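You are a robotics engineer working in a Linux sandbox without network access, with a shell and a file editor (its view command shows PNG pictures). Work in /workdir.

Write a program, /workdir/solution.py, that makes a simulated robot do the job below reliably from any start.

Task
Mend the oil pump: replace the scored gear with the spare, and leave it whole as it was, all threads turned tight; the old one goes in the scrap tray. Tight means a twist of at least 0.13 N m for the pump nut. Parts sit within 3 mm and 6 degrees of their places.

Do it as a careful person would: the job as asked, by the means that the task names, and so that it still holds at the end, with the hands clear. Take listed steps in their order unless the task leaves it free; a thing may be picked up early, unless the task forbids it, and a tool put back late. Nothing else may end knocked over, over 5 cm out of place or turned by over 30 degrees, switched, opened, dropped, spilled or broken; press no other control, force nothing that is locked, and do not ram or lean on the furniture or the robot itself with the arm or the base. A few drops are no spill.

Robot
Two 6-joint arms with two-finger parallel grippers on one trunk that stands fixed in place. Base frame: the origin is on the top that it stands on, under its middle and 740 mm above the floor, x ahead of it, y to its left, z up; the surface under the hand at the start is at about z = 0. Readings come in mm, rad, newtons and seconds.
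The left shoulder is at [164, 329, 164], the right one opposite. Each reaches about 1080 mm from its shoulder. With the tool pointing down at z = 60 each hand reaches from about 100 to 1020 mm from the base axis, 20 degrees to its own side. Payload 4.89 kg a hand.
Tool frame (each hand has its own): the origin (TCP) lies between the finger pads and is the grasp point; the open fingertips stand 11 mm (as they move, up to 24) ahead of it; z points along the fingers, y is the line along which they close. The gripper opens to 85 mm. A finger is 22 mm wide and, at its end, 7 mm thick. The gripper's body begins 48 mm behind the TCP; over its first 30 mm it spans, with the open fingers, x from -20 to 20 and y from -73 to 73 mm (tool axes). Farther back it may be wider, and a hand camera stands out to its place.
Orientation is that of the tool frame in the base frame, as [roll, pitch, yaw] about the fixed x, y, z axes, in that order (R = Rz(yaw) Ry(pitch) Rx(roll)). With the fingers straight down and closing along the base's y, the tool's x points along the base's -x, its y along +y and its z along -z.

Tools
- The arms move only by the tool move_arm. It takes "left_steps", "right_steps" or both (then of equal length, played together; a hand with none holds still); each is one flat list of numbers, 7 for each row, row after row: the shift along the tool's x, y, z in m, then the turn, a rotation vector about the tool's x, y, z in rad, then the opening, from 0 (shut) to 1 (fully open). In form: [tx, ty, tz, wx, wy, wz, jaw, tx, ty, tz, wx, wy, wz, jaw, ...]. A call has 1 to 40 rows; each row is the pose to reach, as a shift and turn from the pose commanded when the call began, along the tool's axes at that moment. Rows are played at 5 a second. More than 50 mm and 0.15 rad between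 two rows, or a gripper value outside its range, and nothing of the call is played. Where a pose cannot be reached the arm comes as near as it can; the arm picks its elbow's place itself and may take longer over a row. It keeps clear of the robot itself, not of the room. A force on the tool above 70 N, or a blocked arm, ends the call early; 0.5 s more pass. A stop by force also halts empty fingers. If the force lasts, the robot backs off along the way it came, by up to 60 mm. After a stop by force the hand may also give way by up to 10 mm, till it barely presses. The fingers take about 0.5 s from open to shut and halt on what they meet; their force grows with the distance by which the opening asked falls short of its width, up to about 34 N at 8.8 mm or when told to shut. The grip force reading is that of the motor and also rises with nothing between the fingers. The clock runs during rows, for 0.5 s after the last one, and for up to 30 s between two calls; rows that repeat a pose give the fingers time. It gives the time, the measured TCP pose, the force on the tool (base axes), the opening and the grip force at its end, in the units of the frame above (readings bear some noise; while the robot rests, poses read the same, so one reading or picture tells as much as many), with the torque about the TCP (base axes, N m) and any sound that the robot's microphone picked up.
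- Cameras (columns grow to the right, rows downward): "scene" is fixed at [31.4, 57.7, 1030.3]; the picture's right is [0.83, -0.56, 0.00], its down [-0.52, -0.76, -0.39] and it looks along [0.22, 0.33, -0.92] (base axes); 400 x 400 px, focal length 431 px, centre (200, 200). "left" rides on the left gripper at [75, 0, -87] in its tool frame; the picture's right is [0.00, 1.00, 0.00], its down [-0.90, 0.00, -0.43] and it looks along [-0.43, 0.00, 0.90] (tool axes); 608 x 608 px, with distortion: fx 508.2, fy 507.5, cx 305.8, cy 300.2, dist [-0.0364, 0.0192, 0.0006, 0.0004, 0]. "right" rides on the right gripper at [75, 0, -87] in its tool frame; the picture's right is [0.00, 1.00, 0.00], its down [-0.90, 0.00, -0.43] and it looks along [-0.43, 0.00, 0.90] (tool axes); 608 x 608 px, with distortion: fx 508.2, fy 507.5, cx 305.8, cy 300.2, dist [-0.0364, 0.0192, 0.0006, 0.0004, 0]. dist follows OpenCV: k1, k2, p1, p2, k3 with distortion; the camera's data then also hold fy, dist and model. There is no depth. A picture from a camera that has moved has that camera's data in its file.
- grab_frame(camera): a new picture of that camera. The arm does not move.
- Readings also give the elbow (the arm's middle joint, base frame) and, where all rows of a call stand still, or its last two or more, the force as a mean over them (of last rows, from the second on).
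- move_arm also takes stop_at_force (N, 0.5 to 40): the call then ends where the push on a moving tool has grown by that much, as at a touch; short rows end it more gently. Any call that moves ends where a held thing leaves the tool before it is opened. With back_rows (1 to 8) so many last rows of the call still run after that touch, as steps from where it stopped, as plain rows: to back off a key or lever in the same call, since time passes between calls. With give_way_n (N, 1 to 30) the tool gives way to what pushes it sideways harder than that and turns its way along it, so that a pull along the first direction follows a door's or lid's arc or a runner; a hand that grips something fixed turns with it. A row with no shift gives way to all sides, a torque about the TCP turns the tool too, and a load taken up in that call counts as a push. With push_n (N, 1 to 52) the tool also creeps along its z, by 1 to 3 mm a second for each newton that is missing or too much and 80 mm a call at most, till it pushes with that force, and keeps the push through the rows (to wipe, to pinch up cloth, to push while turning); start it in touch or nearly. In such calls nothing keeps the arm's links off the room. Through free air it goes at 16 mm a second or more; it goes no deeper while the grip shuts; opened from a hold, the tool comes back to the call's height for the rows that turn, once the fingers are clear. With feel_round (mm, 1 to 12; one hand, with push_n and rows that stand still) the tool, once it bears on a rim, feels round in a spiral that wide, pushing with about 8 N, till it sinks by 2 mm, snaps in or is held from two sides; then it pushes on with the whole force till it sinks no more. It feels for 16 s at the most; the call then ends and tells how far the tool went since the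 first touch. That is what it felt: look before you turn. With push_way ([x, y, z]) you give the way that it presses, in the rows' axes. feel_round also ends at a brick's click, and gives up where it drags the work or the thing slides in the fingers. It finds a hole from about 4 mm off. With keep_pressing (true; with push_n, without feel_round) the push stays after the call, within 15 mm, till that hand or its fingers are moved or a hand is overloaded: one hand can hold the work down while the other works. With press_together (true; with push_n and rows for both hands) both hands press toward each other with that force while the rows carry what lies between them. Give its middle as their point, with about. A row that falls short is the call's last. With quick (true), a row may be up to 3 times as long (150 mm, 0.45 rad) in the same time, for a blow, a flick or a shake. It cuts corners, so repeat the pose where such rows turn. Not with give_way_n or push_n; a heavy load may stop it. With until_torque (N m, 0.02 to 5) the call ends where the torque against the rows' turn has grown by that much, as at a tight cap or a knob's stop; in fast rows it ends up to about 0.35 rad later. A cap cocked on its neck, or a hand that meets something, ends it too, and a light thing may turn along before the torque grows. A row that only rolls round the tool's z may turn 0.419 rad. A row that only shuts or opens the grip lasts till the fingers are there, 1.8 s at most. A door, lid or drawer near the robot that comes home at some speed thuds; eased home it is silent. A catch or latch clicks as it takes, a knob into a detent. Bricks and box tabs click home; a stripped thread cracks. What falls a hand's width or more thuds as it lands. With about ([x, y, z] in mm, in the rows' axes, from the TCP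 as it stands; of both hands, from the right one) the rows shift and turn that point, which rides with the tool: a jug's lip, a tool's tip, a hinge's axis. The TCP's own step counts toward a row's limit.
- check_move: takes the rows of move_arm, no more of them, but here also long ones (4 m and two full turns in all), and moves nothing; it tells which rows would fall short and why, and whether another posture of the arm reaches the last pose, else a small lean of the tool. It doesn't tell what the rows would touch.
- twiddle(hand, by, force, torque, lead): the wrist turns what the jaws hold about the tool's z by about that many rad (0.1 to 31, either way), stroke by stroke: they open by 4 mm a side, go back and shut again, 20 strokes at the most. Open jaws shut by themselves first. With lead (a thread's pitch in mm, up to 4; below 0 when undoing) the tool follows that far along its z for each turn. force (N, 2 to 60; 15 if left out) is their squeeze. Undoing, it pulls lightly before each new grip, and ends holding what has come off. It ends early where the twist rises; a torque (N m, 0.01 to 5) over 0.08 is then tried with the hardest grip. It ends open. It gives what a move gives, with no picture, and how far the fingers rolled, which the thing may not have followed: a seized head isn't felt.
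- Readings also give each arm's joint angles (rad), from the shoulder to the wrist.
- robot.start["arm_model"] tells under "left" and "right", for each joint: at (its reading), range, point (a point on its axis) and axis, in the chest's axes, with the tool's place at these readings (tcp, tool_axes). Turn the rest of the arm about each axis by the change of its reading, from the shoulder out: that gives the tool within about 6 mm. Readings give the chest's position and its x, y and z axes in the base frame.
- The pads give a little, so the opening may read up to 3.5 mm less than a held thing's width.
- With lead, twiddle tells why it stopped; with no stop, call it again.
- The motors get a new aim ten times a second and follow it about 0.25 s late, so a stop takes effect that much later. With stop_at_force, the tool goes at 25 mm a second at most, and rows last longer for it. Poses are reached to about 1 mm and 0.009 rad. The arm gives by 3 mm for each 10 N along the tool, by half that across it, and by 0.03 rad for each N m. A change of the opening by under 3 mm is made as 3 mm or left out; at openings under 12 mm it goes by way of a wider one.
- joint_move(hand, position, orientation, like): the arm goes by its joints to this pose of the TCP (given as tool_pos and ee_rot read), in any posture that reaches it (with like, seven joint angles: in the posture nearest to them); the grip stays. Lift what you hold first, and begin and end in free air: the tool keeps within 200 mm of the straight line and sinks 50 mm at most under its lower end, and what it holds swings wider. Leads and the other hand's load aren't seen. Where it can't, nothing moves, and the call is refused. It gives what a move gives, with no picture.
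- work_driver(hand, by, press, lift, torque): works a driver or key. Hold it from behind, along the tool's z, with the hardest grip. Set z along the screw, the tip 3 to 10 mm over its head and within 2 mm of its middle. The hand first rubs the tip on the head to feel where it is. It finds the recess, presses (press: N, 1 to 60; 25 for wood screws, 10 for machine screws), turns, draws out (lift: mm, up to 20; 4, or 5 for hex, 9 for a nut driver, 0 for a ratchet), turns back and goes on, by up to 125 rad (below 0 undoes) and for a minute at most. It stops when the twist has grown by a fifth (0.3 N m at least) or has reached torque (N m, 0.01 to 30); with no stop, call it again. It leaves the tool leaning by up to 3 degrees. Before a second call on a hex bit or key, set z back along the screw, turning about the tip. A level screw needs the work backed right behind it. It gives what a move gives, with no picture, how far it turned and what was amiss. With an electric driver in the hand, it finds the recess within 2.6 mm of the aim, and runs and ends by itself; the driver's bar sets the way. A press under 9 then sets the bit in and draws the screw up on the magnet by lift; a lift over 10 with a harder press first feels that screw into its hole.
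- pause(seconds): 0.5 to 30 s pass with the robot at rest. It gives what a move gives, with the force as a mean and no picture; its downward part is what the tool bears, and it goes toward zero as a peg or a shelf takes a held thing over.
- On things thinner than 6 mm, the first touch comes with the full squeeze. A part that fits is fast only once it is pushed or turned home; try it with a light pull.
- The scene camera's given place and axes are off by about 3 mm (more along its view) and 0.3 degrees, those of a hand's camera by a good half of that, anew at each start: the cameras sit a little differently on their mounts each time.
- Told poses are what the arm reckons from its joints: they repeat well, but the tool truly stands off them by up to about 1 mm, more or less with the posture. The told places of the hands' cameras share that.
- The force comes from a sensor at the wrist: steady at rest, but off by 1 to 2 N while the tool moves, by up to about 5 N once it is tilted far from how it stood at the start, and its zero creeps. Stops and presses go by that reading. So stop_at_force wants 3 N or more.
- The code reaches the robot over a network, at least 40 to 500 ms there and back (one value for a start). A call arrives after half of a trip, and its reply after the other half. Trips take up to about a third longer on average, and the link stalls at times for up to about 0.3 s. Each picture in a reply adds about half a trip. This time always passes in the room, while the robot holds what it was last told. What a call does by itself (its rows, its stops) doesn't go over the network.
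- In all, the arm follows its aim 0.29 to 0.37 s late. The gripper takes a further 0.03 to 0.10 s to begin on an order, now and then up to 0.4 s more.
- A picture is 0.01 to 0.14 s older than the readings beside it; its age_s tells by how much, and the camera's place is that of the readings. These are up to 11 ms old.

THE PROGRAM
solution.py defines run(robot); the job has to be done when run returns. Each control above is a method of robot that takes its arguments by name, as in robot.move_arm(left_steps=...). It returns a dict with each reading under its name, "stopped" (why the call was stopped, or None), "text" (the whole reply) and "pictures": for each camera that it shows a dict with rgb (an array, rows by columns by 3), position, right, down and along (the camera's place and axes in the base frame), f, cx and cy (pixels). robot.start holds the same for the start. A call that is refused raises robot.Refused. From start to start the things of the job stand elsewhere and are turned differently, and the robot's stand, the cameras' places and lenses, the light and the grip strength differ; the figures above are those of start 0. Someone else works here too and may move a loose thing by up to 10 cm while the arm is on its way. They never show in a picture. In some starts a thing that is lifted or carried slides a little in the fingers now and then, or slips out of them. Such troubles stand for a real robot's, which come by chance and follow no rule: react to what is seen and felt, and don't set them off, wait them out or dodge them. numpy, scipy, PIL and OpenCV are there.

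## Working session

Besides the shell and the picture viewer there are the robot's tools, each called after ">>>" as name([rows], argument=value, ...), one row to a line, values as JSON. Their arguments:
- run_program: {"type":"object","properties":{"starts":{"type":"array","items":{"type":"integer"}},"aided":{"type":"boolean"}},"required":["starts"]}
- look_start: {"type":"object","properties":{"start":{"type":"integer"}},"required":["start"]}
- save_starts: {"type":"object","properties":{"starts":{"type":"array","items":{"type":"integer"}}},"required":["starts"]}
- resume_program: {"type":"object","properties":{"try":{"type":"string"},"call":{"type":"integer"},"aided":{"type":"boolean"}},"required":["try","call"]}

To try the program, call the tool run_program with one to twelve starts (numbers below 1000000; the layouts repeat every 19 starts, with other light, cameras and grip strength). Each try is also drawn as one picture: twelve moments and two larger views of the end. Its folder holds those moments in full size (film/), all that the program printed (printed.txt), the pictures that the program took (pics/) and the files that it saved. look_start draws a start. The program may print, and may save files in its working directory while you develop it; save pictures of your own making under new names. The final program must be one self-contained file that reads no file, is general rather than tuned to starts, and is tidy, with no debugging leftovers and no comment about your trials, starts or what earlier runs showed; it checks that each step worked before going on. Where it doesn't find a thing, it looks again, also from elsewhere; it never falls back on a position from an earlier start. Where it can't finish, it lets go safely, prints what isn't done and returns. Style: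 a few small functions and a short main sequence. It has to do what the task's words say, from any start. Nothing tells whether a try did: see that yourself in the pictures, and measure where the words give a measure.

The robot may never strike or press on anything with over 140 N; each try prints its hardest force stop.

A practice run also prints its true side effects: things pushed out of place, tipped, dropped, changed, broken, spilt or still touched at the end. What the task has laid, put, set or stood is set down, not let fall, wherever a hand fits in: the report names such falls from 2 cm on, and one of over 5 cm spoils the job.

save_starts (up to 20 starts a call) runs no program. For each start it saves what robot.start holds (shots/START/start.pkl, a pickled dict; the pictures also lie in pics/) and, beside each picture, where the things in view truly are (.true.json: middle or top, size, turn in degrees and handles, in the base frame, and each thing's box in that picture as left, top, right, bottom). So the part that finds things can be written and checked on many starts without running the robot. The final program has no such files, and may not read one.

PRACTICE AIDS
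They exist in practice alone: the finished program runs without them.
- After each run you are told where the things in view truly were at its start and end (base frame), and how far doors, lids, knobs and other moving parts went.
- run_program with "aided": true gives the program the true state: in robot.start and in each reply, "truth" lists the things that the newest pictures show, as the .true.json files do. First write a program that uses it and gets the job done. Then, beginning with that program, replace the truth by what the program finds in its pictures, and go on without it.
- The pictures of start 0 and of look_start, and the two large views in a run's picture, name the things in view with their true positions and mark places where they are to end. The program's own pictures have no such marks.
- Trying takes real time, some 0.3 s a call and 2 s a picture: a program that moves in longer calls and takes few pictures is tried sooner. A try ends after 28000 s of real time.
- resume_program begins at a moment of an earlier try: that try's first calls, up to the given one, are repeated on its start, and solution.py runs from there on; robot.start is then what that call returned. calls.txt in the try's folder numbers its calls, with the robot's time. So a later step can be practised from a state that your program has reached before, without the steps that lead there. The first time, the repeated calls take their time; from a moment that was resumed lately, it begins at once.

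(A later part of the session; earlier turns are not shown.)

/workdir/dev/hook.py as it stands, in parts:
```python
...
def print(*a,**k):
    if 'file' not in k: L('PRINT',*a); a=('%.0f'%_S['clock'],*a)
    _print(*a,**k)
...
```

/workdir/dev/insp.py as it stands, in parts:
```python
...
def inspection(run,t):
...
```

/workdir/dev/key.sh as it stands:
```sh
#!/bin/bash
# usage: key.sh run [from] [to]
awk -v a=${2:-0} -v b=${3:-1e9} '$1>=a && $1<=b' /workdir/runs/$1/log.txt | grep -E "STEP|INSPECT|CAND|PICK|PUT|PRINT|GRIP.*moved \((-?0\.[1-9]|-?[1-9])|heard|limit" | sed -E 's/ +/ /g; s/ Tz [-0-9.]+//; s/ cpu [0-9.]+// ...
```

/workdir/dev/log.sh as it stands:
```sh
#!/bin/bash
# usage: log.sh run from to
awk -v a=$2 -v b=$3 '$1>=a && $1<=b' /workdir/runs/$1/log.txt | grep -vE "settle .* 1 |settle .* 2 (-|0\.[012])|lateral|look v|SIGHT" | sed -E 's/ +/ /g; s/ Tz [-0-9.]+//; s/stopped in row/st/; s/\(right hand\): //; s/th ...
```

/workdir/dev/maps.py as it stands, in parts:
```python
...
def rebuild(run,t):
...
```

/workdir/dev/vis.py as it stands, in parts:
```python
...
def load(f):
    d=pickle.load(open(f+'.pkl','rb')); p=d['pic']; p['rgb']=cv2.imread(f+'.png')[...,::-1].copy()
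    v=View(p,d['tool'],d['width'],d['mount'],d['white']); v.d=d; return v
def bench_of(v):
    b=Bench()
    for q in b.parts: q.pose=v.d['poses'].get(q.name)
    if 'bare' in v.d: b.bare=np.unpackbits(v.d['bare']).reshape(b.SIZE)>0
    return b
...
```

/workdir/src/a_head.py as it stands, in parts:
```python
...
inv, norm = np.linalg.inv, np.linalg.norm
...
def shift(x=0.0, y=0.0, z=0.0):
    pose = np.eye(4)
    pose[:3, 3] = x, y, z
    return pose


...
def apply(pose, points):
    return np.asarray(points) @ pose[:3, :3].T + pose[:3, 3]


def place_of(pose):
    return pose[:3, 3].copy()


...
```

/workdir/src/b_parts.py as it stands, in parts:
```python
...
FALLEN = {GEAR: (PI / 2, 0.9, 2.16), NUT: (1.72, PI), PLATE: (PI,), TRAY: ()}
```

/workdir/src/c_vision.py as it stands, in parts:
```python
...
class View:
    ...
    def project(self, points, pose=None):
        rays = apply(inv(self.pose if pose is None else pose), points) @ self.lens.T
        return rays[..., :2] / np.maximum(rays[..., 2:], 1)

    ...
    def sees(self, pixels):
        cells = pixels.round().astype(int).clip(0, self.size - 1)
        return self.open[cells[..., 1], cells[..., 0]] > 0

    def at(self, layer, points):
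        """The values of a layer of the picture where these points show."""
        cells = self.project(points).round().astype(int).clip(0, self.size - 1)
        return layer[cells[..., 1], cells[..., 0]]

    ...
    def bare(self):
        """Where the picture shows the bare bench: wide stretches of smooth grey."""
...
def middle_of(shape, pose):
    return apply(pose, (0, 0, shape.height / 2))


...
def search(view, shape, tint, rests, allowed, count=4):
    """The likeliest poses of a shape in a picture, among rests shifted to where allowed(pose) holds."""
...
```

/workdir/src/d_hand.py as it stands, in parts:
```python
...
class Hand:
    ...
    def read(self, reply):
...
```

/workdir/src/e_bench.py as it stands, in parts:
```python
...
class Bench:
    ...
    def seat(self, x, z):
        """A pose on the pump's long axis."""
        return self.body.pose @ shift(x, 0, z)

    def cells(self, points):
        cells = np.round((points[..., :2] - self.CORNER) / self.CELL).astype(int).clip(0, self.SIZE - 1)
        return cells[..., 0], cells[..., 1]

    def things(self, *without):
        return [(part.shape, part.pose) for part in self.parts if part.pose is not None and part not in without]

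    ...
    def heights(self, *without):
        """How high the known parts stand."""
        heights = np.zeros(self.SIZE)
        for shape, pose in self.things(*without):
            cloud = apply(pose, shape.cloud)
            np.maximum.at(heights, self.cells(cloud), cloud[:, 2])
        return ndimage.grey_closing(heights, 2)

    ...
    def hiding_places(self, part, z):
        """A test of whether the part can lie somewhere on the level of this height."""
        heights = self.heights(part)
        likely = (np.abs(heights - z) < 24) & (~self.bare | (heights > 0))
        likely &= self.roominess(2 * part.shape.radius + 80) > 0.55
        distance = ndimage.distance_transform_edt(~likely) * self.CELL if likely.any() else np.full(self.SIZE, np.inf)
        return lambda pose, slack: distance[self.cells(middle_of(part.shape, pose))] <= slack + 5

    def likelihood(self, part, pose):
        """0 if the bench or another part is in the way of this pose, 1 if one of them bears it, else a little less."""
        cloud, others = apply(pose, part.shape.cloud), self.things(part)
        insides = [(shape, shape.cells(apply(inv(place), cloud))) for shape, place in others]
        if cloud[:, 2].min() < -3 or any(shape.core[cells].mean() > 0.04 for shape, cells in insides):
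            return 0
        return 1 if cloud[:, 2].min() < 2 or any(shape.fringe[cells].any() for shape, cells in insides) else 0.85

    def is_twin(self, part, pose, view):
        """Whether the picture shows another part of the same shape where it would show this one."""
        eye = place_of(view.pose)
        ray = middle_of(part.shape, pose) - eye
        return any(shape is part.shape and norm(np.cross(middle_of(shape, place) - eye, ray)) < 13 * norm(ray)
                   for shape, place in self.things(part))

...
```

```bash
cd /workdir; dev/log.sh 032_start5 1612 1660 150; OMP_NUM_THREADS=1 python3 dev/insp.py 032_start5:1617.1 032_start5:1625.7 032_start5:1657 032_start5:1837.5 032_start5:2116.6 032_start5:2336
```

```text
1612.4 #642 move 4 (227.5 118.1 231.4) y1.03 w 84.7 F (-0.4 -1.5 0.6) stops so far: 1, the hardest at 100 N
1612.4 #643 settle end plate 2 1.08 (248.2 105.1 70.7|90.0 0.5)
1612.4 #643 INSPECT end plate True (248.2 105.1 70.7|90.0 0.0) T pump end plate (250 105 81) yaw 90.0 tilt 0 d=(-1.8 0.1 0.6) cpu 0.6
1612.4 #643 STEP fasten first nut -60.0
1612.4 #644 choose 33 (138.18 42.05 120.00 1.03 -0.00 0.00) w 85.0 cost 0.0 cpu 0.0
1615.3 #645 move 6 (160.2 29.5 120.1) y1.03 w 84.7 F (-0.9 -1.9 1.6) stops so far: 1, the hardest at 100 N
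1617.1 #647 move 4 (116.7 54.9 119.4) y1.02 w 84.7 F (-1.0 -1.9 0.5) stops so far: 1, the hardest at 100 N
1617.1 #648 settle first nut 2 0.95 (104.3 34.1 0.3|-110.7 2.3)
1617.1 #648 INSPECT first nut True (104.3 34.1 0.0|-110.7 0.0) T pump nut (106 34 8) yaw 8.0 tilt 0 d=(-1.7 0.1 -0.5) cpu 0.4
1617.1 #649 choose 6 (104.30 34.11 28.30 0.69 -0.00 0.00) w 17 cost 0.0 cpu 0.0
1620.0 #650 move 5 (104.6 34.4 83.5) y0.69 w 33.9 F (-0.9 -1.6 2.0) stops so far: 1, the hardest at 100 N
1620.0 #651 PRINT Trouble: the first nut is no longer where it was
1621.7 #652 move 3 (104.4 34.1 170.4) y0.69 w 33.9 F (-1.2 -2.1 0.8) stops so far: 1, the hardest at 100 N
1621.7 #653 choose 33 (104.30 34.11 120.00 0.51 -0.00 0.00) w 85.0 cost 0.0 cpu 0.0
1623.8 #654 move 4 (116.2 12.2 120.8) y0.51 w 84.7 F (-1.6 -1.7 1.5) stops so far: 1, the hardest at 100 N
1625.7 #656 move 4 (91.8 56.4 119.1) y0.51 w 84.7 F (-0.9 -2.1 0.9) stops so far: 1, the hardest at 100 N
1625.7 #657 settle first nut 2 0.42 (104.1 33.8 0.4|-111.8 1.9)
1625.7 #657 settle first nut 2 0.38 (104.6 33.7 0.3|8.3 0.1)
1625.7 #657 settle first nut 2 0.33 (102.1 42.7 10.8|104.8 98.5)
1625.7 #657 settle first nut 2 0.39 (103.7 33.6 1.6|10.1 2.0)
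1625.7 #657 settle first nut 2 0.40 (103.9 33.7 0.9|9.1 2.0)
1625.7 #657 settle first nut 2 0.30 (105.7 34.9 3.4|-135.6 22.1)
1625.7 #657 settle first nut 2 0.42 (104.1 33.8 0.5|-111.7 2.1)
1625.7 #657 settle first nut 2 0.44 (104.4 34.6 -0.7|-113.7 4.3)
1625.7 #657 settle first nut 2 0.43 (104.1 33.8 0.2|-112.0 2.2)
1625.7 #657 settle first nut 2 0.33 (103.9 35.4 0.9|-97.8 11.1)
1625.7 #657 settle first nut 2 0.43 (103.9 33.7 0.6|-112.1 2.4)
1625.7 #657 settle first nut 2 0.39 (103.4 32.4 0.5|13.1 6.6)
1625.7 #657 settle first nut 2 0.41 (104.0 32.8 0.6|8.2 4.0)
1625.7 #657 settle first nut 2 0.41 (103.8 33.9 -0.0|1.2 4.1)
1625.7 #657 settle first nut 2 0.34 (103.9 33.7 1.1|-13.2 2.4)
1625.7 #657 settle first nut 2 0.40 (103.9 33.7 0.8|8.5 2.3)
1625.7 #657 settle first nut 2 0.36 (106.1 35.8 -1.2|4.2 9.3)
1625.7 #657 settle first nut 2 0.37 (104.7 32.7 -0.0|7.8 4.1)
1625.7 #657 INSPECT first nut False (104.3 34.1 0.0|-110.7 0.0) T pump nut (106 34 8) yaw 8.0 tilt 0 d=(-1.7 0.1 -0.5) cpu 10.8
1637.7 #658 move 2 (91.9 56.4 119.2) y0.51 w 84.7 F (-0.9 -1.9 0.9) stops so far: 1, the hardest at 100 N
1640.8 #660 move 11 (290.5 159.0 420.4) y0.05 w 84.7 F (0.3 -1.5 0.8) stops so far: 1, the hardest at 100 N
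1643.2 #663 move 6 (319.5 10.2 360.0) y0.05 w 84.7 F (-0.3 -0.8 1.6) stops so far: 1, the hardest at 100 N
1646.7 #666 move 12 (330.7 300.2 350.8) y-1.35 w 84.7 F (-1.1 -1.5 0.9) stops so far: 1, the hardest at 100 N
1646.7 #667 CAND first nut (104.3 33.6 -0.0|6.0 0.0) (62.9 131.4 -0.0|24.0 0.0) (130.3 -166.1 0.0|6.0 0.0) cpu 3.3
1646.7 #668 choose 33 (104.31 33.62 120.00 0.51 -0.00 0.00) w 85.0 cost 0.0 cpu 0.1
1655.2 #669 move 19 (117.0 11.1 119.5) y0.52 w 84.7 F (-0.8 -0.7 1.7) stops so far: 1, the hardest at 100 N
1657.0 #671 move 4 (92.1 55.8 119.6) y0.50 w 84.7 F (-0.7 -1.2 1.3) stops so far: 1, the hardest at 100 N
1657.0 #672 settle first nut 2 0.46 (104.1 33.9 -0.1|8.5 1.7)
1657.0 #672 settle first nut 2 0.46 (104.4 33.7 0.0|8.3 0.1)
1657.0 #672 settle first nut 2 0.30 (102.0 32.8 15.0|-174.5 180.0)
1657.0 #672 settle first nut 2 0.45 (103.9 33.7 0.8|9.7 1.7)
1657.0 #672 settle first nut 2 0.46 (104.1 33.8 0.0|8.6 1.7)
1657.0 #672 settle first nut 2 0.33 (110.6 27.7 10.3|-36.6 99.9)
1657.0 #672 settle first nut 2 0.33 (102.2 32.8 13.8|-177.3 177.0)
1657.0 #672 settle first nut 2 0.33 (105.4 34.6 3.9|-135.2 22.0)
1657.0 #672 settle first nut 2 0.46 (104.1 33.8 -0.0|8.7 1.9)
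1657.0 #672 settle first nut 2 0.47 (104.5 34.3 -0.5|8.4 2.2)
1657.0 #672 settle first nut 2 0.46 (104.2 33.9 -0.3|8.3 2.0)
1657.0 #672 settle first nut 2 0.49 (103.3 33.7 0.1|8.8 4.7)
1657.0 #672 settle first nut 2 0.43 (104.4 34.5 -0.3|14.3 3.4)
1657.0 #672 settle first nut 2 0.46 (103.8 33.7 0.2|8.8 2.7)
1657.0 #672 settle first nut 2 0.44 (103.5 31.7 0.0|9.7 10.7)
1657.0 #672 settle first nut 2 0.44 (104.2 32.4 0.3|7.8 4.5)
1657.0 #672 settle first nut 2 0.47 (104.0 33.8 0.0|8.3 2.1)
1657.0 #672 settle first nut 2 0.46 (104.0 33.8 0.1|9.1 2.1)
1657.0 #672 settle first nut 2 0.44 (105.8 35.3 -1.1|6.7 7.5)
1657.0 #672 settle first nut 2 0.42 (104.5 32.5 0.2|8.5 4.4)
1657.0 #672 INSPECT first nut False None cpu 10.8
1657.0 #673 choose 33 (62.89 131.39 120.00 0.51 -0.00 0.00) w 85.0 cost 0.0 cpu 0.1
1617.1 #648 INSPECT first nut True (104.3 34.1 0.0|-110.7 0.0) T pump nut (106 34 8) yaw 8.0 tilt 0 d=(-1.7 0.1 -0.5) cpu 0.4
   [' first nut 2 0.95 (104.3 34.1 0.3|-110.7 2.3)']
   [('pump nut', [64.0, 132.0, 8.0], 0, -157.0), ('pump nut', [106.0, 34.0, 8.0], 0, 8.0)]
1625.7 #657 INSPECT first nut False (104.3 34.1 0.0|-110.7 0.0) T pump nut (106 34 8) yaw 8.0 tilt 0 d=(-1.7 0.1 -0.5) cpu 10.8
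   [' first nut 2 0.44 (104.4 34.6 -0.7|-113.7 4.3)', ' first nut 2 0.43 (104.1 33.8 0.2|-112.0 2.2)', ' first nut 2 0.43 (103.9 33.7 0.6|-112.1 2.4)']
   [('pump nut', [64.0, 132.0, 8.0], 0, -157.0), ('pump nut', [106.0, 34.0, 8.0], 0, 8.0)]
1657.0 #672 INSPECT first nut False None cpu 10.8
   [' first nut 2 0.49 (103.3 33.7 0.1|8.8 4.7)', ' first nut 2 0.47 (104.5 34.3 -0.5|8.4 2.2)', ' first nut 2 0.47 (104.0 33.8 0.0|8.3 2.1)']
   [('pump nut', [64.0, 132.0, 8.0], 0, -157.0), ('pump nut', [106.0, 34.0, 8.0], 0, 8.0)]
1837.5 #756 INSPECT second nut False None cpu 10.9
   [' second nut 2 0.41 (103.4 33.7 -0.2|7.6 6.3)', ' second nut 2 0.41 (104.5 33.9 -0.7|7.2 2.4)', ' second nut 2 0.40 (103.8 33.3 -0.2|8.2 4.6)']
   [('pump nut', [250.0, 45.0, 90.0], 0, -159.0), ('pump nut', [106.0, 34.0, 8.0], 0, 8.0)]
2116.6 #927 INSPECT second nut True (104.2 33.6 0.0|9.6 0.0) T pump nut (106 34 8) yaw 8.0 tilt 0 d=(-1.8 -0.4 -0.5) cpu 12.0
   [' second nut 2 0.60 (104.2 33.6 0.8|9.6 1.5)', ' second nut 2 0.59 (104.5 34.2 -0.7|9.9 1.4)', ' second nut 2 0.59 (104.6 34.0 -0.5|9.7 0.1)']
   [('pump nut', [250.0, 45.0, 90.0], 0, -159.0), ('pump nut', [106.0, 34.0, 8.0], 0, 8.0)]
2336.0 #1037 INSPECT second nut True (104.5 33.9 0.0|8.9 0.0) T pump nut (106 34 8) yaw 8.0 tilt 0 d=(-1.5 -0.1 -0.5) cpu 0.5
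   [' second nut 2 0.99 (104.5 33.9 0.3|8.9 0.8)']
   [('pump nut', [250.0, 45.0, 90.0], 0, -159.0), ('pump nut', [106.0, 34.0, 8.0], 0, 8.0)]
```

View /tmp/m.png

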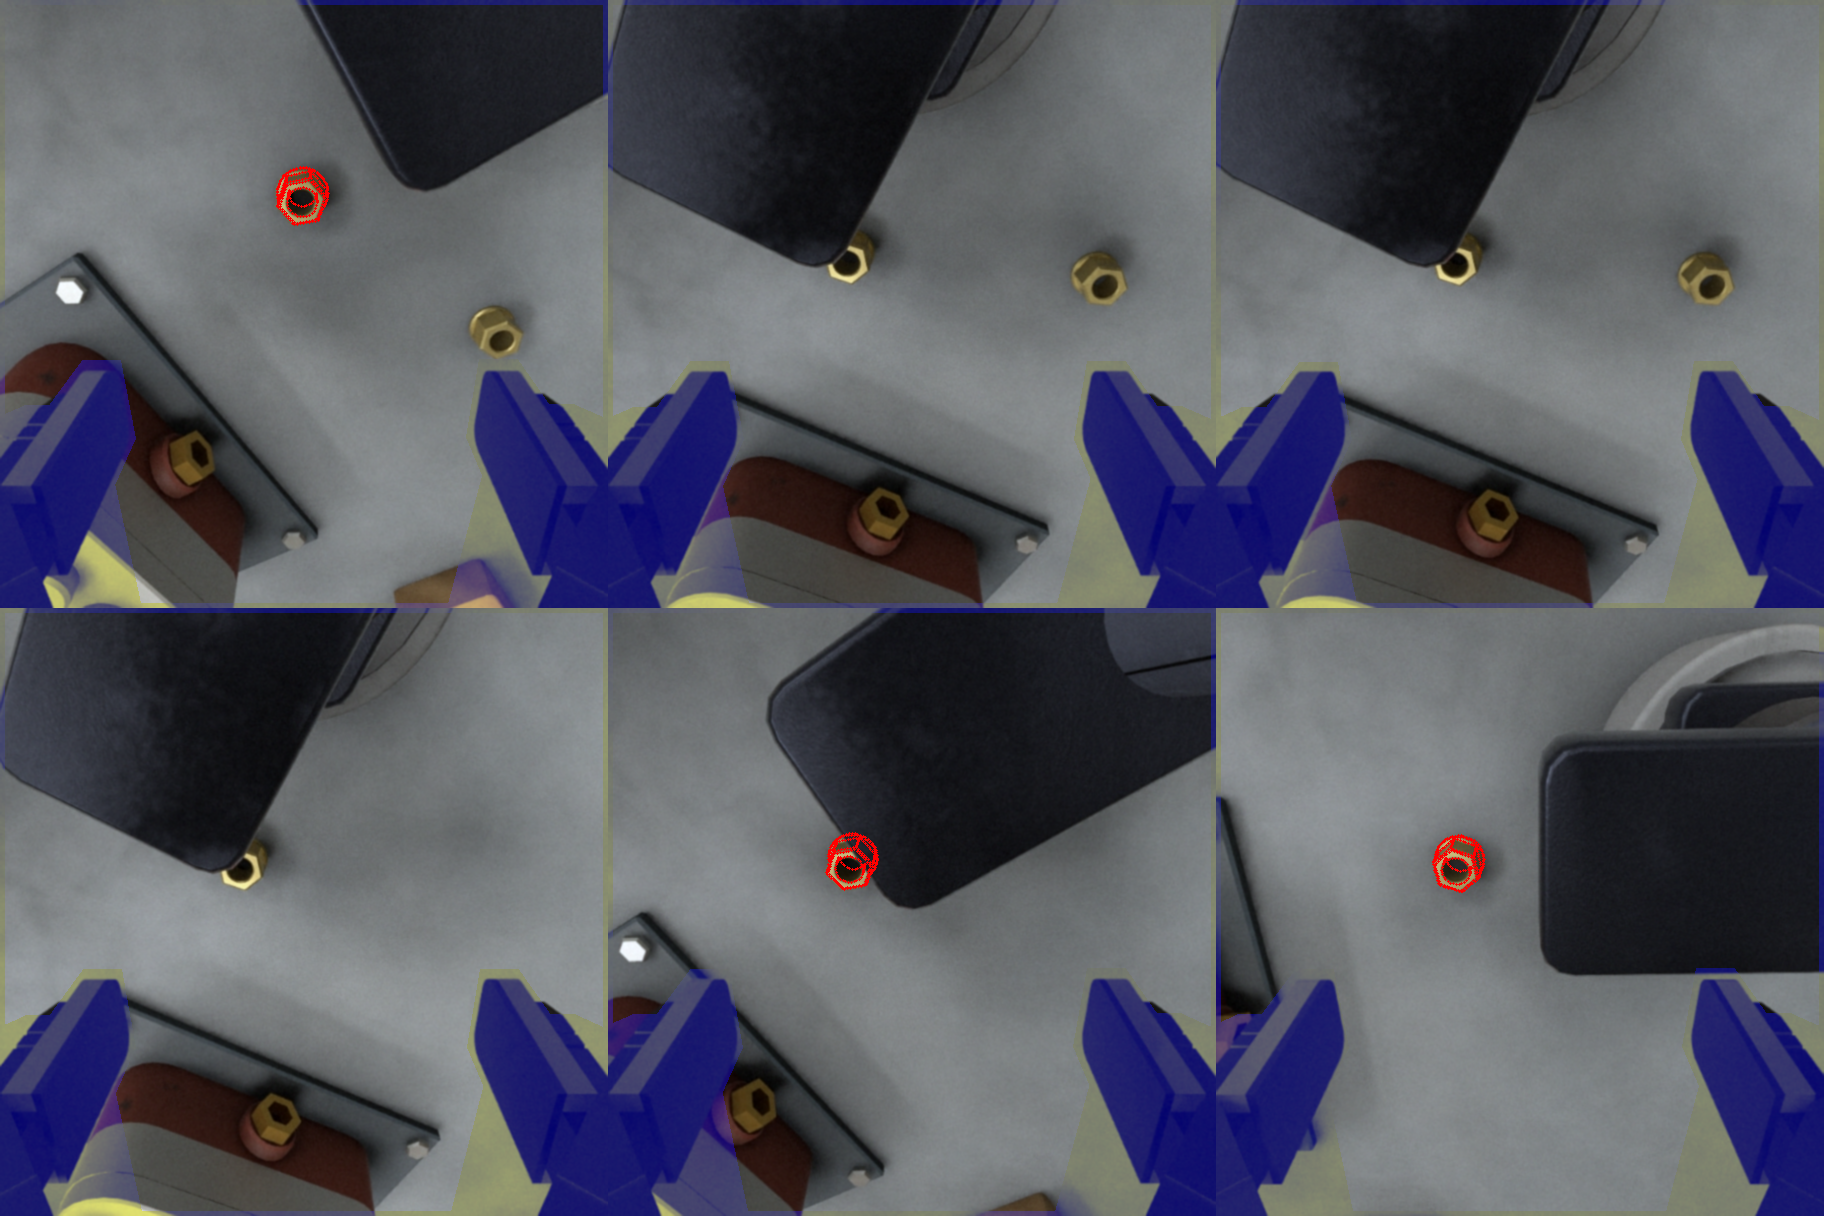

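```bash
cd /workdir; cat > /tmp/a.py <<'E'
exec(open('/workdir/dev/insp.py').read().split("if __name__")[0])
ims=[]
for t in (1617.1,1625.7,2116.6,2336):
    vs=inspection('032_start5',t)[0]
    for v in vs: print(t,np.round(v.pose[:3,3]))
    v=vs[1]
    dark=(v.image.mean(2)<55)&(v.open>0); lab=ndimage.label(ndimage.binary_opening(dark,iterations=3))[0]; m=lab==np.bincount(lab[lab>0]).argmax()
    ims.append((v,m))
# carve
g=np.mgrid[-100:140:2,-100:100:2,0:220:4].reshape(3,-1).T.astype(float); keep=np.ones(len(g),bool); n=np.zeros(len(g))
d='/workdir/runs/032_start5/'
for k in range(1,260):
    try: v=load(d+'v%03d'%k)
    except Exception: continue
    if norm(v.pose[:2,3])>420: continue
    cam=apply(inv(v.pose),g); px=v.project(g); ok=(cam[:,2]>20)&v.sees(px)
    b=ndimage.binary_erosion(v.bare(),iterations=2); hit=ok&v.at(b,g); n+=hit
keep=n<2
for z in range(0,220,12):
    s=g[keep&(g[:,2]==z)&(np.abs(g[:,1])<10)]; s2=g[keep&(g[:,2]==z)&(np.abs(g[:,0]-20)<3)]
    print(z, s[:,0].max() if len(s) else None, (s2[:,1].min(),s2[:,1].max()) if len(s2) else None)
E
OMP_NUM_THREADS=1 python3 /tmp/a.py; dev/key.sh 032_start5 0 800 | grep -E "PUT|PRINT|nut"
```

```text
1617.1 [120. -33. 209.]
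1617.1 [ 76.  -8. 208.]
1625.7 [ 50. -23. 210.]
1625.7 [ 26.  21. 208.]
2116.6 [ 86. -42. 209.]
2116.6 [ 43. -17. 208.]
2336 [126. -42. 209.]
2336 [ 76. -40. 209.]
0 48.0 (np.float64(-16.0), np.float64(22.0))
12 50.0 (np.float64(-30.0), np.float64(32.0))
24 36.0 (np.float64(-38.0), np.float64(34.0))
36 44.0 (np.float64(-46.0), np.float64(36.0))
48 50.0 (np.float64(-48.0), np.float64(44.0))
60 58.0 (np.float64(-44.0), np.float64(42.0))
72 64.0 (np.float64(-40.0), np.float64(42.0))
84 70.0 (np.float64(-40.0), np.float64(40.0))
96 74.0 (np.float64(-100.0), np.float64(38.0))
108 72.0 (np.float64(-100.0), np.float64(36.0))
120 66.0 (np.float64(-100.0), np.float64(34.0))
132 60.0 (np.float64(-100.0), np.float64(68.0))
144 56.0 (np.float64(-100.0), np.float64(68.0))
156 52.0 (np.float64(-100.0), np.float64(84.0))
168 46.0 (np.float64(-100.0), np.float64(88.0))
180 100.0 (np.float64(-100.0), np.float64(88.0))
192 100.0 (np.float64(-100.0), np.float64(94.0))
204 68.0 (np.float64(-100.0), np.float64(96.0))
216 76.0 (np.float64(-100.0), np.float64(98.0))
 35.8 #19 STEP set_aside first nut
 50.1 #28 INSPECT first nut True (248.6 44.9 83.3|90.0 0.0) T pump nut (250 45 90) yaw -90.0 tilt 0 d=(-1.4 -0.1 0.8)
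 59.0 #34 PICK first nut (248.4 44.9 83.3|89.6 0.0) T pump nut (250 45 90) yaw -90.0 tilt 0 d=(-1.6 -0.1 0.8) w 17.1
 169.2 #97 PRINT INJECTED drop of first nut at (241.3 28.9 115.4|157.9 0.3)
 169.2 #97 PRINT Trouble: the first nut slipped out of the fingers
 183.3 #107 INSPECT first nut True (248.7 44.9 91.2|-123.3 0.0) T pump nut (250 45 99) yaw -4.0 tilt 0 d=(-1.3 -0.1 -0.3)
 202.7 #113 PICK first nut (248.9 45.1 91.2|-123.6 0.0) T pump nut (250 45 99) yaw -4.0 tilt 0 d=(-1.1 0.1 -0.3) w 16.8
 213.1 #119 PUT (138.1 42.1 -0.5|-119.9 0.4) short -0.5
 215.7 #121 STEP set_aside second nut
 225.5 #130 INSPECT second nut True (248.5 164.9 82.9|90.1 0.0) T pump nut (250 165 90) yaw -90.0 tilt 0 d=(-1.5 -0.1 0.4)
 234.4 #136 PICK second nut (248.6 164.9 82.9|89.9 0.0) T pump nut (250 165 90) yaw -90.0 tilt 0 d=(-1.4 -0.1 0.4) w 16.8
 351.7 #201 PUT (150.2 149.3 0.2|-0.2 0.2) short 0.2
 379.2 #221 PRINT INJECTED drop of end plate at (134.3 119.3 71.0|90.1 0.3)
 379.2 #221 PRINT Trouble: the end plate slipped out of the fingers
 527.0 #292 PRINT INJECTED drop of end plate at (69.1 142.4 74.1|98.0 6.5)
 527.0 #292 PRINT Trouble: the end plate slipped out of the fingers
 626.0 #329 PUT (353.9 -5.8 0.8|90.2 0.4) short -0.3
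 698.4 #377 PUT (285.5 350.4 4.7|73.0 0.3) short 1.1
```

View /workdir/start0/pics/000_scene.png

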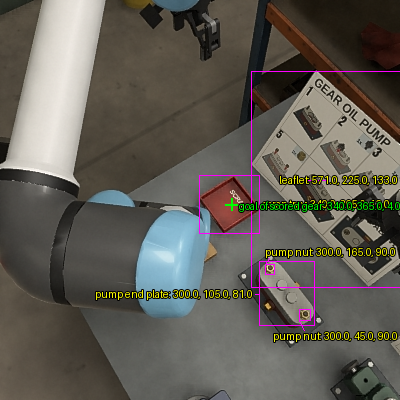

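```bash
cd /workdir; cat > dev/t25.py <<'E'
# candidate statistics
exec(open('/workdir/dev/maps.py').read())
def events(pat):
    for d in sorted(glob.glob('/workdir/runs/'+pat)):
        if not glob.glob(d+'/log.txt'): continue
        looks=[]; first=set()
        for l in open(d+'/log.txt'):
            m=re.search(r'look (v\d+)',l)
            if m: looks.append(m.group(1))
            m=re.search(r'CAND (first nut|second nut|spare gear|scored gear|end plate|scrap tray)',l)
            if m:
                yield d,list(looks[-3:]),m.group(1),float(l.split()[0])
def one(e):
    d,looks,name,t=e
    try:
        vs=[load(d+'/'+n) for n in looks]; vs=[v for v in vs if v.tool[2,3]>300]
        nx=load(d+'/v%03d'%(int(looks[-1][1:])+1))
    except Exception: return None
    if not vs[0].d['truth']: return None
    b=bench_of(nx) if 'bare' in nx.d else rebuild(d.split('/')[-1],t)
    for q in b.parts: q.pose=vs[-1].d['poses'].get(q.name)
    part=[p for p in b.parts if p.name==name][0]; part.pose=None
    key={'first nut':'nut','second nut':'nut','spare gear':'spare','scored gear':'scored','end plate':'plate'}[name]
    T={tuple(x['centre']):x.get('tilt') for v in vs for x in v.d['truth'] or [] if key in x['name'] and 'centre' in x and 'goal' not in x['name']}
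    T={c:k for c,k in T.items() if not any(s is part.shape and norm(middle_of(s,p)-c)<12 for s,p in b.things(part))}
    top=b.heights(part)[b.cells(place_of(b.seat(42,0)))]; hits=[]; H=b.heights(part)
    for z in (0,top):
        rests=part.rests(z,[0])+part.rests(z,FALLEN[part.shape])[::2]; allowed=b.hiding_places(part,z)
        for k,v in enumerate(vs):
            for s,p in search(v,part.shape,part.tint,rests,allowed,6):
                if not b.is_twin(part,p,v) and b.likelihood(part,shift(z=12)@p): hits.append((float(s),p,z,k))
    return dict(d=d,t=t,name=name,T=T,hits=hits,bare=np.packbits(b.bare),poses={q.name:q.pose for q in b.parts})
if __name__=='__main__':
    from multiprocessing import Pool
    ev=[e for p in sys.argv[1:] for e in events(p) if e[2]!='scrap tray']; print(len(ev),flush=True)
    with Pool(2) as pool: out=[r for r in pool.map(one,ev,1) if r]
    pickle.dump(out,open('/tmp/cands.pkl','wb')); print(len(out))
E
ls runs | sed 's/_start.*//' | uniq -c | tr '\n' ' '; grep -c CAND runs/02[1-8]*/log.txt runs/032*/log.txt | awk -F: '{s+=$2} END {print s}'; time OMP_NUM_THREADS=1 timeout 560 python3 dev/t25.py '032*'
```

```text
      1 002       1 003       1 004       1 005       1 006       1 007       1 008       1 009       1 010       1 011       1 012      10 013       1 014       2 015       6 016       4 017       8 018       1 019      12 020      12 021       6 022      12 023       1 024       1 025       1 026       1 027       1 028      12 029       1 030       1 031      12 032 379
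59
real	9m20.013s
user	0m0.583s
sys	0m0.082s
```

```bash
cd /workdir; pkill -f t25.py; (OMP_NUM_THREADS=1 nohup python3 dev/t25.py '032*' '023*' > /tmp/t25.out 2>&1 &) ; dev/key.sh 032_start26 380 900; dev/log.sh 032_start26 805 840 220
```

```text
 381.0 #242 INSPECT scrap tray True (388.0 315.0 0.0|0.2 0.0) T scrap tray (390 315 13) yaw -90.0 tilt 0 d=(-2.0 0.0 0.0)
 385.9 #247 INSPECT scored gear False (349.6 38.9 30.3|-107.9 0.0) T drive gear (350 71 52) yaw -90.0 tilt 0 d=(-0.4 -32.1 7.3)
 426.0 #257 CAND scored gear (407.3 218.3 18.7|135.0 90.0) (259.6 250.6 0.0|12.0 0.0) (247.6 246.7 18.7|180.0 90.0)
 448.6 #262 INSPECT scored gear True (404.4 219.9 18.7|128.9 90.1) T scored gear (427 237 19) yaw -51.0 tilt 90 d=(0.1 1.0 -0.4)
 461.6 #269 PICK scored gear (404.3 220.0 18.7|129.3 90.1) T scored gear (427 237 19) yaw -51.0 tilt 90 d=(-0.2 1.2 -0.4) w 58.0
 475.5 #274 PUT (354.7 180.3 18.7|179.6 89.8) short -0.0
 483.9 #281 INSPECT scored gear True (354.8 238.6 21.4|11.9 93.5) T scored gear (356 210 19) yaw 0.0 tilt 90 d=(-0.5 -0.4 0.6)
 494.9 #287 PICK scored gear (354.3 238.9 21.4|12.7 93.5) T scored gear (356 210 19) yaw 0.0 tilt 90 d=(-0.6 -0.0 0.6) w 58.3
 507.9 #292 PUT (353.8 181.2 20.1|178.9 89.7) short 1.3
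 516.4 #299 INSPECT scored gear True (354.9 240.9 18.3|-2.6 89.6) T scored gear (354 211 19) yaw 179.0 tilt 90 d=(0.2 0.9 -0.5)
 527.4 #305 PICK scored gear (355.1 240.7 18.3|-2.6 89.6) T scored gear (354 211 19) yaw 179.0 tilt 90 d=(0.4 0.7 -0.5) w 58.0
 540.0 #310 PUT (353.8 180.8 18.3|179.6 89.8) short -0.3
 548.8 #317 INSPECT scored gear True (354.2 238.7 21.0|12.4 93.8) T scored gear (355 210 19) yaw 0.0 tilt 90 d=(-0.3 -0.2 0.1)
 560.3 #323 PICK scored gear (354.0 238.8 21.0|13.3 93.8) T scored gear (355 210 19) yaw 0.0 tilt 90 d=(-0.0 -0.1 0.1) w 58.3
 573.3 #328 PUT (354.3 181.1 19.7|-179.8 90.0) short 1.0
 582.0 #335 INSPECT scored gear True (354.5 240.3 18.9|-0.0 90.1) T scored gear (354 210 19) yaw 180.0 tilt 90 d=(0.3 1.3 -0.2)
 582.0 #335 PRINT Trouble: the scored gear does not stand up
 587.6 #341 INSPECT scrap tray True (391.0 313.5 0.0|-0.6 0.0) T scrap tray (391 313 13) yaw -91.0 tilt 0 d=(0.0 0.5 0.0)
 591.6 #346 INSPECT scored gear True (354.7 239.9 19.6|-0.8 89.9) T scored gear (354 210 19) yaw 180.0 tilt 90 d=(0.4 0.9 0.6)
 606.4 #352 PICK scored gear (354.2 239.9 19.6|-0.8 89.9) T scored gear (354 210 19) yaw 180.0 tilt 90 d=(-0.0 0.9 0.6) w 37.7
 617.7 #357 PUT (196.2 144.1 21.3|-47.3 90.6) short 1.6
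 624.4 #364 INSPECT scored gear True (192.3 202.3 21.2|169.8 92.9) T scored gear (192 174 19) yaw -2.0 tilt 90 d=(-0.4 -0.6 0.8)
 635.7 #370 PICK scored gear (192.4 202.3 21.2|169.4 92.9) T scored gear (192 174 19) yaw -2.0 tilt 90 d=(-0.5 -0.7 0.8) w 39.1
 645.0 #375 PUT (114.8 174.5 0.7|-139.5 1.3) short 0.5
 652.0 #382 INSPECT scored gear True (113.5 172.8 0.0|-139.6 0.0) T scored gear (114 172 29) yaw -68.0 tilt 180 d=(-0.5 0.8 -0.0)
 659.9 #388 PICK scored gear (113.6 172.9 0.0|-139.6 0.0) T scored gear (114 172 29) yaw -68.0 tilt 180 d=(-0.4 0.9 -0.0) w 13.6
 671.5 #393 PUT (384.5 299.8 4.3|-116.3 0.4) short 0.7
 677.6 #400 INSPECT scrap tray True (391.2 313.4 0.0|-0.6 0.0) T scrap tray (391 313 13) yaw -91.0 tilt 0 d=(0.2 0.4 0.0)
 681.8 #405 INSPECT scored gear True (384.4 299.6 4.8|-116.4 0.0) T scored gear (384 299 33) yaw -45.0 tilt 180 d=(0.4 0.6 0.8)
 681.8 #405 STEP fit_spare
 695.9 #417 CAND spare gear (415.4 153.4 -0.0|30.0 0.0) (304.3 -15.6 -0.0|24.0 0.0) (292.1 80.8 -0.0|24.0 0.0)
 705.4 #422 INSPECT spare gear True (415.0 153.5 0.0|31.9 0.0) T spare (415 153 29) yaw -76.0 tilt 0 d=(-0.0 0.5 0.0)
 714.0 #428 PICK spare gear (415.4 153.6 0.0|31.7 0.0) T spare (415 153 29) yaw -76.0 tilt 0 d=(0.4 0.6 0.0) w 13.6
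 718.2 #432 PRINT INJECTED drop of spare gear at (398.6 123.5 89.4|42.0 0.3)
 718.2 #432 PRINT Trouble: the spare gear slipped out of the fingers
 726.0 #440 INSPECT spare gear False (415.4 153.6 0.0|31.7 0.0) T spare (480 119 22) yaw -132.0 tilt 124 d=(-64.6 34.6 7.0)
 766.1 #450 CAND spare gear (495.4 103.1 18.7|-120.0 90.0) (249.4 2.9 18.7|-90.0 90.0) (362.2 140.9 73.7|-62.4 51.6)
 802.5 #455 INSPECT spare gear True (457.8 127.5 38.7|-169.9 124.4) T spare (480 119 22) yaw -132.0 tilt 124 d=(0.3 0.4 0.3)
 823.8 #461 PICK spare gear (457.7 127.7 38.7|-169.9 124.4) T spare (480 119 22) yaw -132.0 tilt 124 d=(0.2 0.6 0.3) w 39.1
 832.7 #464 PRINT Trouble: the arm was st 30 the arm was blocked
 845.7 #477 INSPECT spare gear False (457.7 127.7 38.7|-169.9 124.4) T drive gear (350 71 52) yaw -90.0 tilt 0 d=(130.2 48.6 -29.7)
 885.8 #487 CAND spare gear (173.7 228.8 18.7|-0.0 90.0) (362.1 140.8 73.7|-62.4 51.6) (249.7 11.9 18.7|-90.0 90.0)
 818.2 #457 move 11 (460.9 126.9 87.8) y-0.32 w 56.3 F (0.1 0.4 1.5) 
 819.4 #459 move 1 (463.6 125.5 76.8) y-0.33 w 56.3 F (-0.2 -0.2 1.8) 
 822.5 #460 move 12 {'stop_at_force': 7} (475.9 120.7 34.4) y-0.33 w 56.3 F (-0.2 -0.2 1.2) 
 823.8 #461 move 2 (475.9 120.8 34.5) y-0.33 w 39.1 F (-0.2 0.5 1.7) 
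 823.8 #461 PICK spare gear (457.7 127.7 38.7|-169.9 124.4) T spare (480 119 22) yaw -132.0 tilt 124 d=(0.2 0.6 0.3) w 39.1
 823.8 #462 choose 132 (161.67 163.44 26.25 1.54 -0.90 0.00) w 39.1 cost 16.4 cpu 0.1
 826.1 #463 move 7 {'stop_at_force': 20} (476.0 120.4 64.4) y-0.33 w 39.1 F (0.1 -0.2 -1.0) 
 832.7 #464 move 30 (166.8 163.8 45.1) y1.34 w 39.1 F (-1.5 0.2 1.0) st 30 the arm was blocked the right forearm leant on something, up to 29 N stops so far: 1
 832.7 #464 PRINT Trouble: the arm was st 30 the arm was blocked
 832.7 #465 choose 132 (161.67 163.44 26.25 1.54 -0.90 0.00) w 39.1 cost 13.4 cpu 0.1
 833.8 #466 move 1 {'stop_at_force': 20} (166.4 164.1 45.7) y1.34 w 39.1 F (-1.3 0.9 0.2) the right forearm leant on something, up to 7 N stops so far: 1
 834.9 #467 move 2 (162.8 165.2 43.7) y1.35 w 39.1 F (-0.8 0.7 0.0) st 2 the arm was blocked (forearm on something outside); the commanded pose is now t the right forearm leant on something, up to 48 N hardest press of b
 836.1 #468 move 8 {'stop_at_force': 5} (161.8 167.1 45.1) y1.35 w 39.1 F (-1.3 0.2 0.4) st 4 the arm was blocked (forearm on something outside); the commanded pose is now t the right forearm leant on something, up to 78
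 837.4 #469 move 2 (161.8 167.1 45.2) y1.36 w 56.0 F (-1.1 0.0 1.9) the right forearm leant on something, up to 17 N hardest press of base, trunk or arm so far: 76 N stops so far: 3
 838.7 #470 move 3 (161.6 166.6 169.8) y1.36 w 56.0 F (-1.2 0.0 2.2) the right forearm leant on something, up to 5 N hardest press of base, trunk or arm so far: 76 N stops so far: 3
```

```bash
cd /workdir; dev/key.sh 032_start4 560 900; dev/log.sh 032_start4 745 782 160
```

```text
 572.3 #335 INSPECT scored gear True (454.4 42.4 22.0|-20.4 92.6) T scored gear (442 19 19) yaw 151.0 tilt 90 d=(-1.4 -2.1 1.6)
 584.5 #342 PICK scored gear (453.9 42.0 22.0|-19.9 92.6) T scored gear (442 19 19) yaw 151.0 tilt 90 d=(-1.6 -2.5 1.6) w 13.9
 597.9 #347 PUT (401.2 61.5 20.3|22.0 89.8) short 0.8
 607.2 #354 INSPECT scored gear True (402.7 115.2 20.2|-83.6 88.9) T scored gear (403 87 20) yaw -1.0 tilt 90 d=(-1.1 -0.8 0.8)
 618.2 #360 PICK scored gear (402.9 115.1 20.2|-84.0 88.9) T scored gear (403 87 20) yaw -1.0 tilt 90 d=(-1.2 -0.9 0.8) w 58.1
 630.5 #365 PUT (400.7 97.3 20.8|-0.5 89.9) short 1.4
 639.4 #372 INSPECT scored gear True (399.9 153.7 21.6|169.6 93.3) T scored gear (400 126 19) yaw 179.0 tilt 90 d=(-0.3 -1.2 1.0)
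 650.6 #378 PICK scored gear (400.0 152.0 21.6|169.2 93.3) T scored gear (400 126 19) yaw 179.0 tilt 90 d=(-0.5 -3.0 1.0) w 39.1
 660.6 #386 PUT (401.9 92.1 4.2|-108.5 4.4) short 3.7
 668.7 #393 INSPECT scored gear True (401.6 88.7 0.0|-107.9 0.0) T scored gear (402 89 29) yaw -144.0 tilt 180 d=(-0.4 -0.3 0.0)
 676.8 #399 PICK scored gear (401.9 88.7 -0.0|-107.9 0.0) T scored gear (402 89 29) yaw -144.0 tilt 180 d=(-0.1 -0.3 0.0) w 13.9
 687.6 #404 PUT (334.7 349.5 4.4|-141.0 0.1) short 0.8
 694.5 #411 INSPECT scrap tray True (339.3 363.8 0.0|0.1 0.0) T scrap tray (340 365 13) yaw -90.0 tilt 0 d=(-0.7 -1.2 0.0)
 698.4 #416 INSPECT scored gear True (335.3 349.0 4.8|3.0 0.0) T scored gear (336 350 33) yaw -177.0 tilt 180 d=(-0.7 -1.0 0.8)
 698.4 #416 STEP fit_spare
 739.6 #428 CAND spare gear (155.4 30.6 -0.0|24.0 0.0) (335.2 176.1 0.0|12.0 0.0) (273.2 382.5 0.0|18.0 0.0)
 749.6 #433 INSPECT spare gear True (154.1 30.4 0.0|21.1 0.0) T spare (155 32 29) yaw 165.0 tilt 0 d=(-0.9 -1.6 0.0)
 757.8 #439 PICK spare gear (154.3 30.7 0.0|21.2 0.0) T spare (155 32 29) yaw 165.0 tilt 0 d=(-0.7 -1.3 0.0) w 13.9
 764.2 #444 GRIP spare gear moved (0.7 1.0 9.0) (-0.2 3.0 3.3) T spare (299 89 107) yaw -148.0 tilt 0 d=(-0.8 -1.4 -0.4)
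 773.5 #447 PUT (299.3 87.5 29.9|73.0 0.3) short 0.1
 780.4 #454 INSPECT spare gear True (298.7 86.2 31.8|71.7 0.0) T spare (300 88 59) yaw -144.0 tilt 0 d=(-1.3 -1.8 1.8)
 780.4 #454 PRINT Trouble: the spare gear is not in its seat
 787.9 #462 INSPECT spare gear True (299.4 86.5 30.4|71.6 0.0) T spare (300 88 59) yaw -144.0 tilt 0 d=(-0.6 -1.5 0.4)
 787.9 #462 STEP fit_plate
 792.3 #467 INSPECT end plate True (173.9 161.8 0.0|90.3 0.0) T pump end plate (175 163 11) yaw -90.0 tilt 0 d=(-1.1 -1.2 -0.2)
 801.2 #473 PICK end plate (173.9 162.0 0.0|90.3 0.0) T pump end plate (175 163 11) yaw -90.0 tilt 0 d=(-1.1 -1.0 -0.2) w 56.1
 815.1 #481 PUT (299.1 104.3 70.4|89.7 0.2) short -0.6
 821.6 #488 INSPECT end plate True (299.0 104.0 71.5|89.8 0.0) T pump end plate (300 105 81) yaw -90.0 tilt 0 d=(-1.0 -1.0 1.3)
 821.6 #488 STEP fasten first nut -60.0
 826.3 #493 INSPECT first nut True (245.9 -42.0 0.0|1.7 0.0) T pump nut (246 -42 8) yaw -60.0 tilt 0 d=(-0.1 -0.0 -0.5)
 835.3 #499 PICK first nut (246.1 -42.9 0.0|0.2 0.0) T pump nut (246 -42 8) yaw -60.0 tilt 0 d=(0.1 -0.9 -0.5) w 16.7
 846.3 #507 PUT (298.5 44.5 92.1|-61.9 0.1) short 0.3
 852.4 #514 INSPECT first nut True (299.4 44.1 92.3|-61.5 0.0) T pump nut (300 45 99) yaw -122.0 tilt 0 d=(-0.6 -0.9 0.8)
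 860.4 #520 PICK first nut (299.5 44.2 92.3|-61.6 0.0) T pump nut (300 45 99) yaw -122.0 tilt 0 d=(-0.5 -0.8 0.8) w 16.7
 747.9 #430 move 19 (167.4 8.5 120.3) y0.51 w 84.7 F (0.6 -0.8 -0.8) 
 749.6 #432 move 4 (142.7 52.3 120.5) y0.51 w 84.7 F (0.0 -1.0 -0.6) 
 749.6 #433 settle spare gear 2 1.05 (154.1 30.4 0.7|21.1 0.1)
 749.6 #433 INSPECT spare gear True (154.1 30.4 0.0|21.1 0.0) T spare (155 32 29) yaw 165.0 tilt 0 d=(-0.9 -1.6 0.0) cpu 0.6
 749.6 #434 choose 24 (154.06 30.45 68.00 0.63 0.00 0.00) w 14 cost 0.0 cpu 0.1
 752.0 #435 move 3 (154.4 30.5 122.6) y0.64 w 30.9 F (-0.4 -0.5 -0.4) 
 753.3 #437 move 1 (154.2 30.9 112.9) y0.64 w 30.9 F (0.1 -0.6 -0.1) 
 756.4 #438 move 12 {'stop_at_force': 7} (154.3 31.2 68.1) y0.64 w 30.9 F (-0.2 -1.2 -0.5) 
 757.8 #439 move 2 (154.3 31.2 68.1) y0.63 w 13.9 F (-0.6 -0.9 -0.7) 
 757.8 #439 PICK spare gear (154.3 30.7 0.0|21.2 0.0) T spare (155 32 29) yaw 165.0 tilt 0 d=(-0.7 -1.3 0.0) w 13.9
 757.8 #441 choose 10 (299.35 87.94 97.90 1.53 0.00 -0.00) w 13.9 cost 1.6 cpu 0.1
 760.6 #442 move 4 {'stop_at_force': 20} (154.7 30.8 82.9) y0.63 w 13.6 F (0.3 -1.0 -3.6) 
 764.2 #443 move 14 (299.1 88.4 154.7) y1.52 w 13.6 F (-0.3 -1.3 -3.1) 
 764.2 #444 GRIP spare gear moved (0.7 1.0 9.0) (-0.2 3.0 3.3) T spare (299 89 107) yaw -148.0 tilt 0 d=(-0.8 -1.4 -0.4)
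 766.0 #445 move 1 (300.0 85.4 154.5) y1.59 w 13.6 F (0.0 -0.8 -3.1) 
 771.2 #446 move 22 {'stop_at_force': 7} (299.8 86.0 112.0) y1.59 w 13.6 F (-0.2 -0.4 -2.5) 
 773.5 #447 move 11 {'stop_at_force': 4} (299.6 86.1 107.0) y1.59 w 13.6 F (0.0 -0.9 -2.7) st 9 touch
 773.5 #447 PUT (299.3 87.5 29.9|73.0 0.3) short 0.1
 774.8 #448 move 2 (300.7 86.5 107.0) y1.59 w 30.3 F (0.1 -1.1 -1.1) 
 776.0 #449 move 2 (300.9 85.5 156.9) y1.59 w 30.3 F (0.0 -1.0 -1.4) 
 776.0 #450 choose 33 (299.12 87.51 142.29 1.03 -0.00 0.00) w 85.0 cost 0.0 cpu 0.1
 778.7 #451 move 7 (321.6 74.2 142.0) y1.03 w 85.3 F (-0.3 -0.4 -0.8) 
 780.4 #453 move 4 (277.4 100.5 142.1) y1.03 w 85.3 F (0.1 -1.1 -1.4) 
 780.4 #454 settle spare gear 2 1.19 (298.7 86.2 31.8|71.7 0.6)
 780.4 #454 INSPECT spare gear True (298.7 86.2 31.8|71.7 0.0) T spare (300 88 59) yaw -144.0 tilt 0 d=(-1.3 -1.8 1.8) cpu 0.6
 780.4 #454 PRINT Trouble: the spare gear is not in its seat
 781.9 #455 move 1 (277.5 100.3 169.9) y1.03 w 85.3 F (-0.2 -0.7 -1.9) 
```

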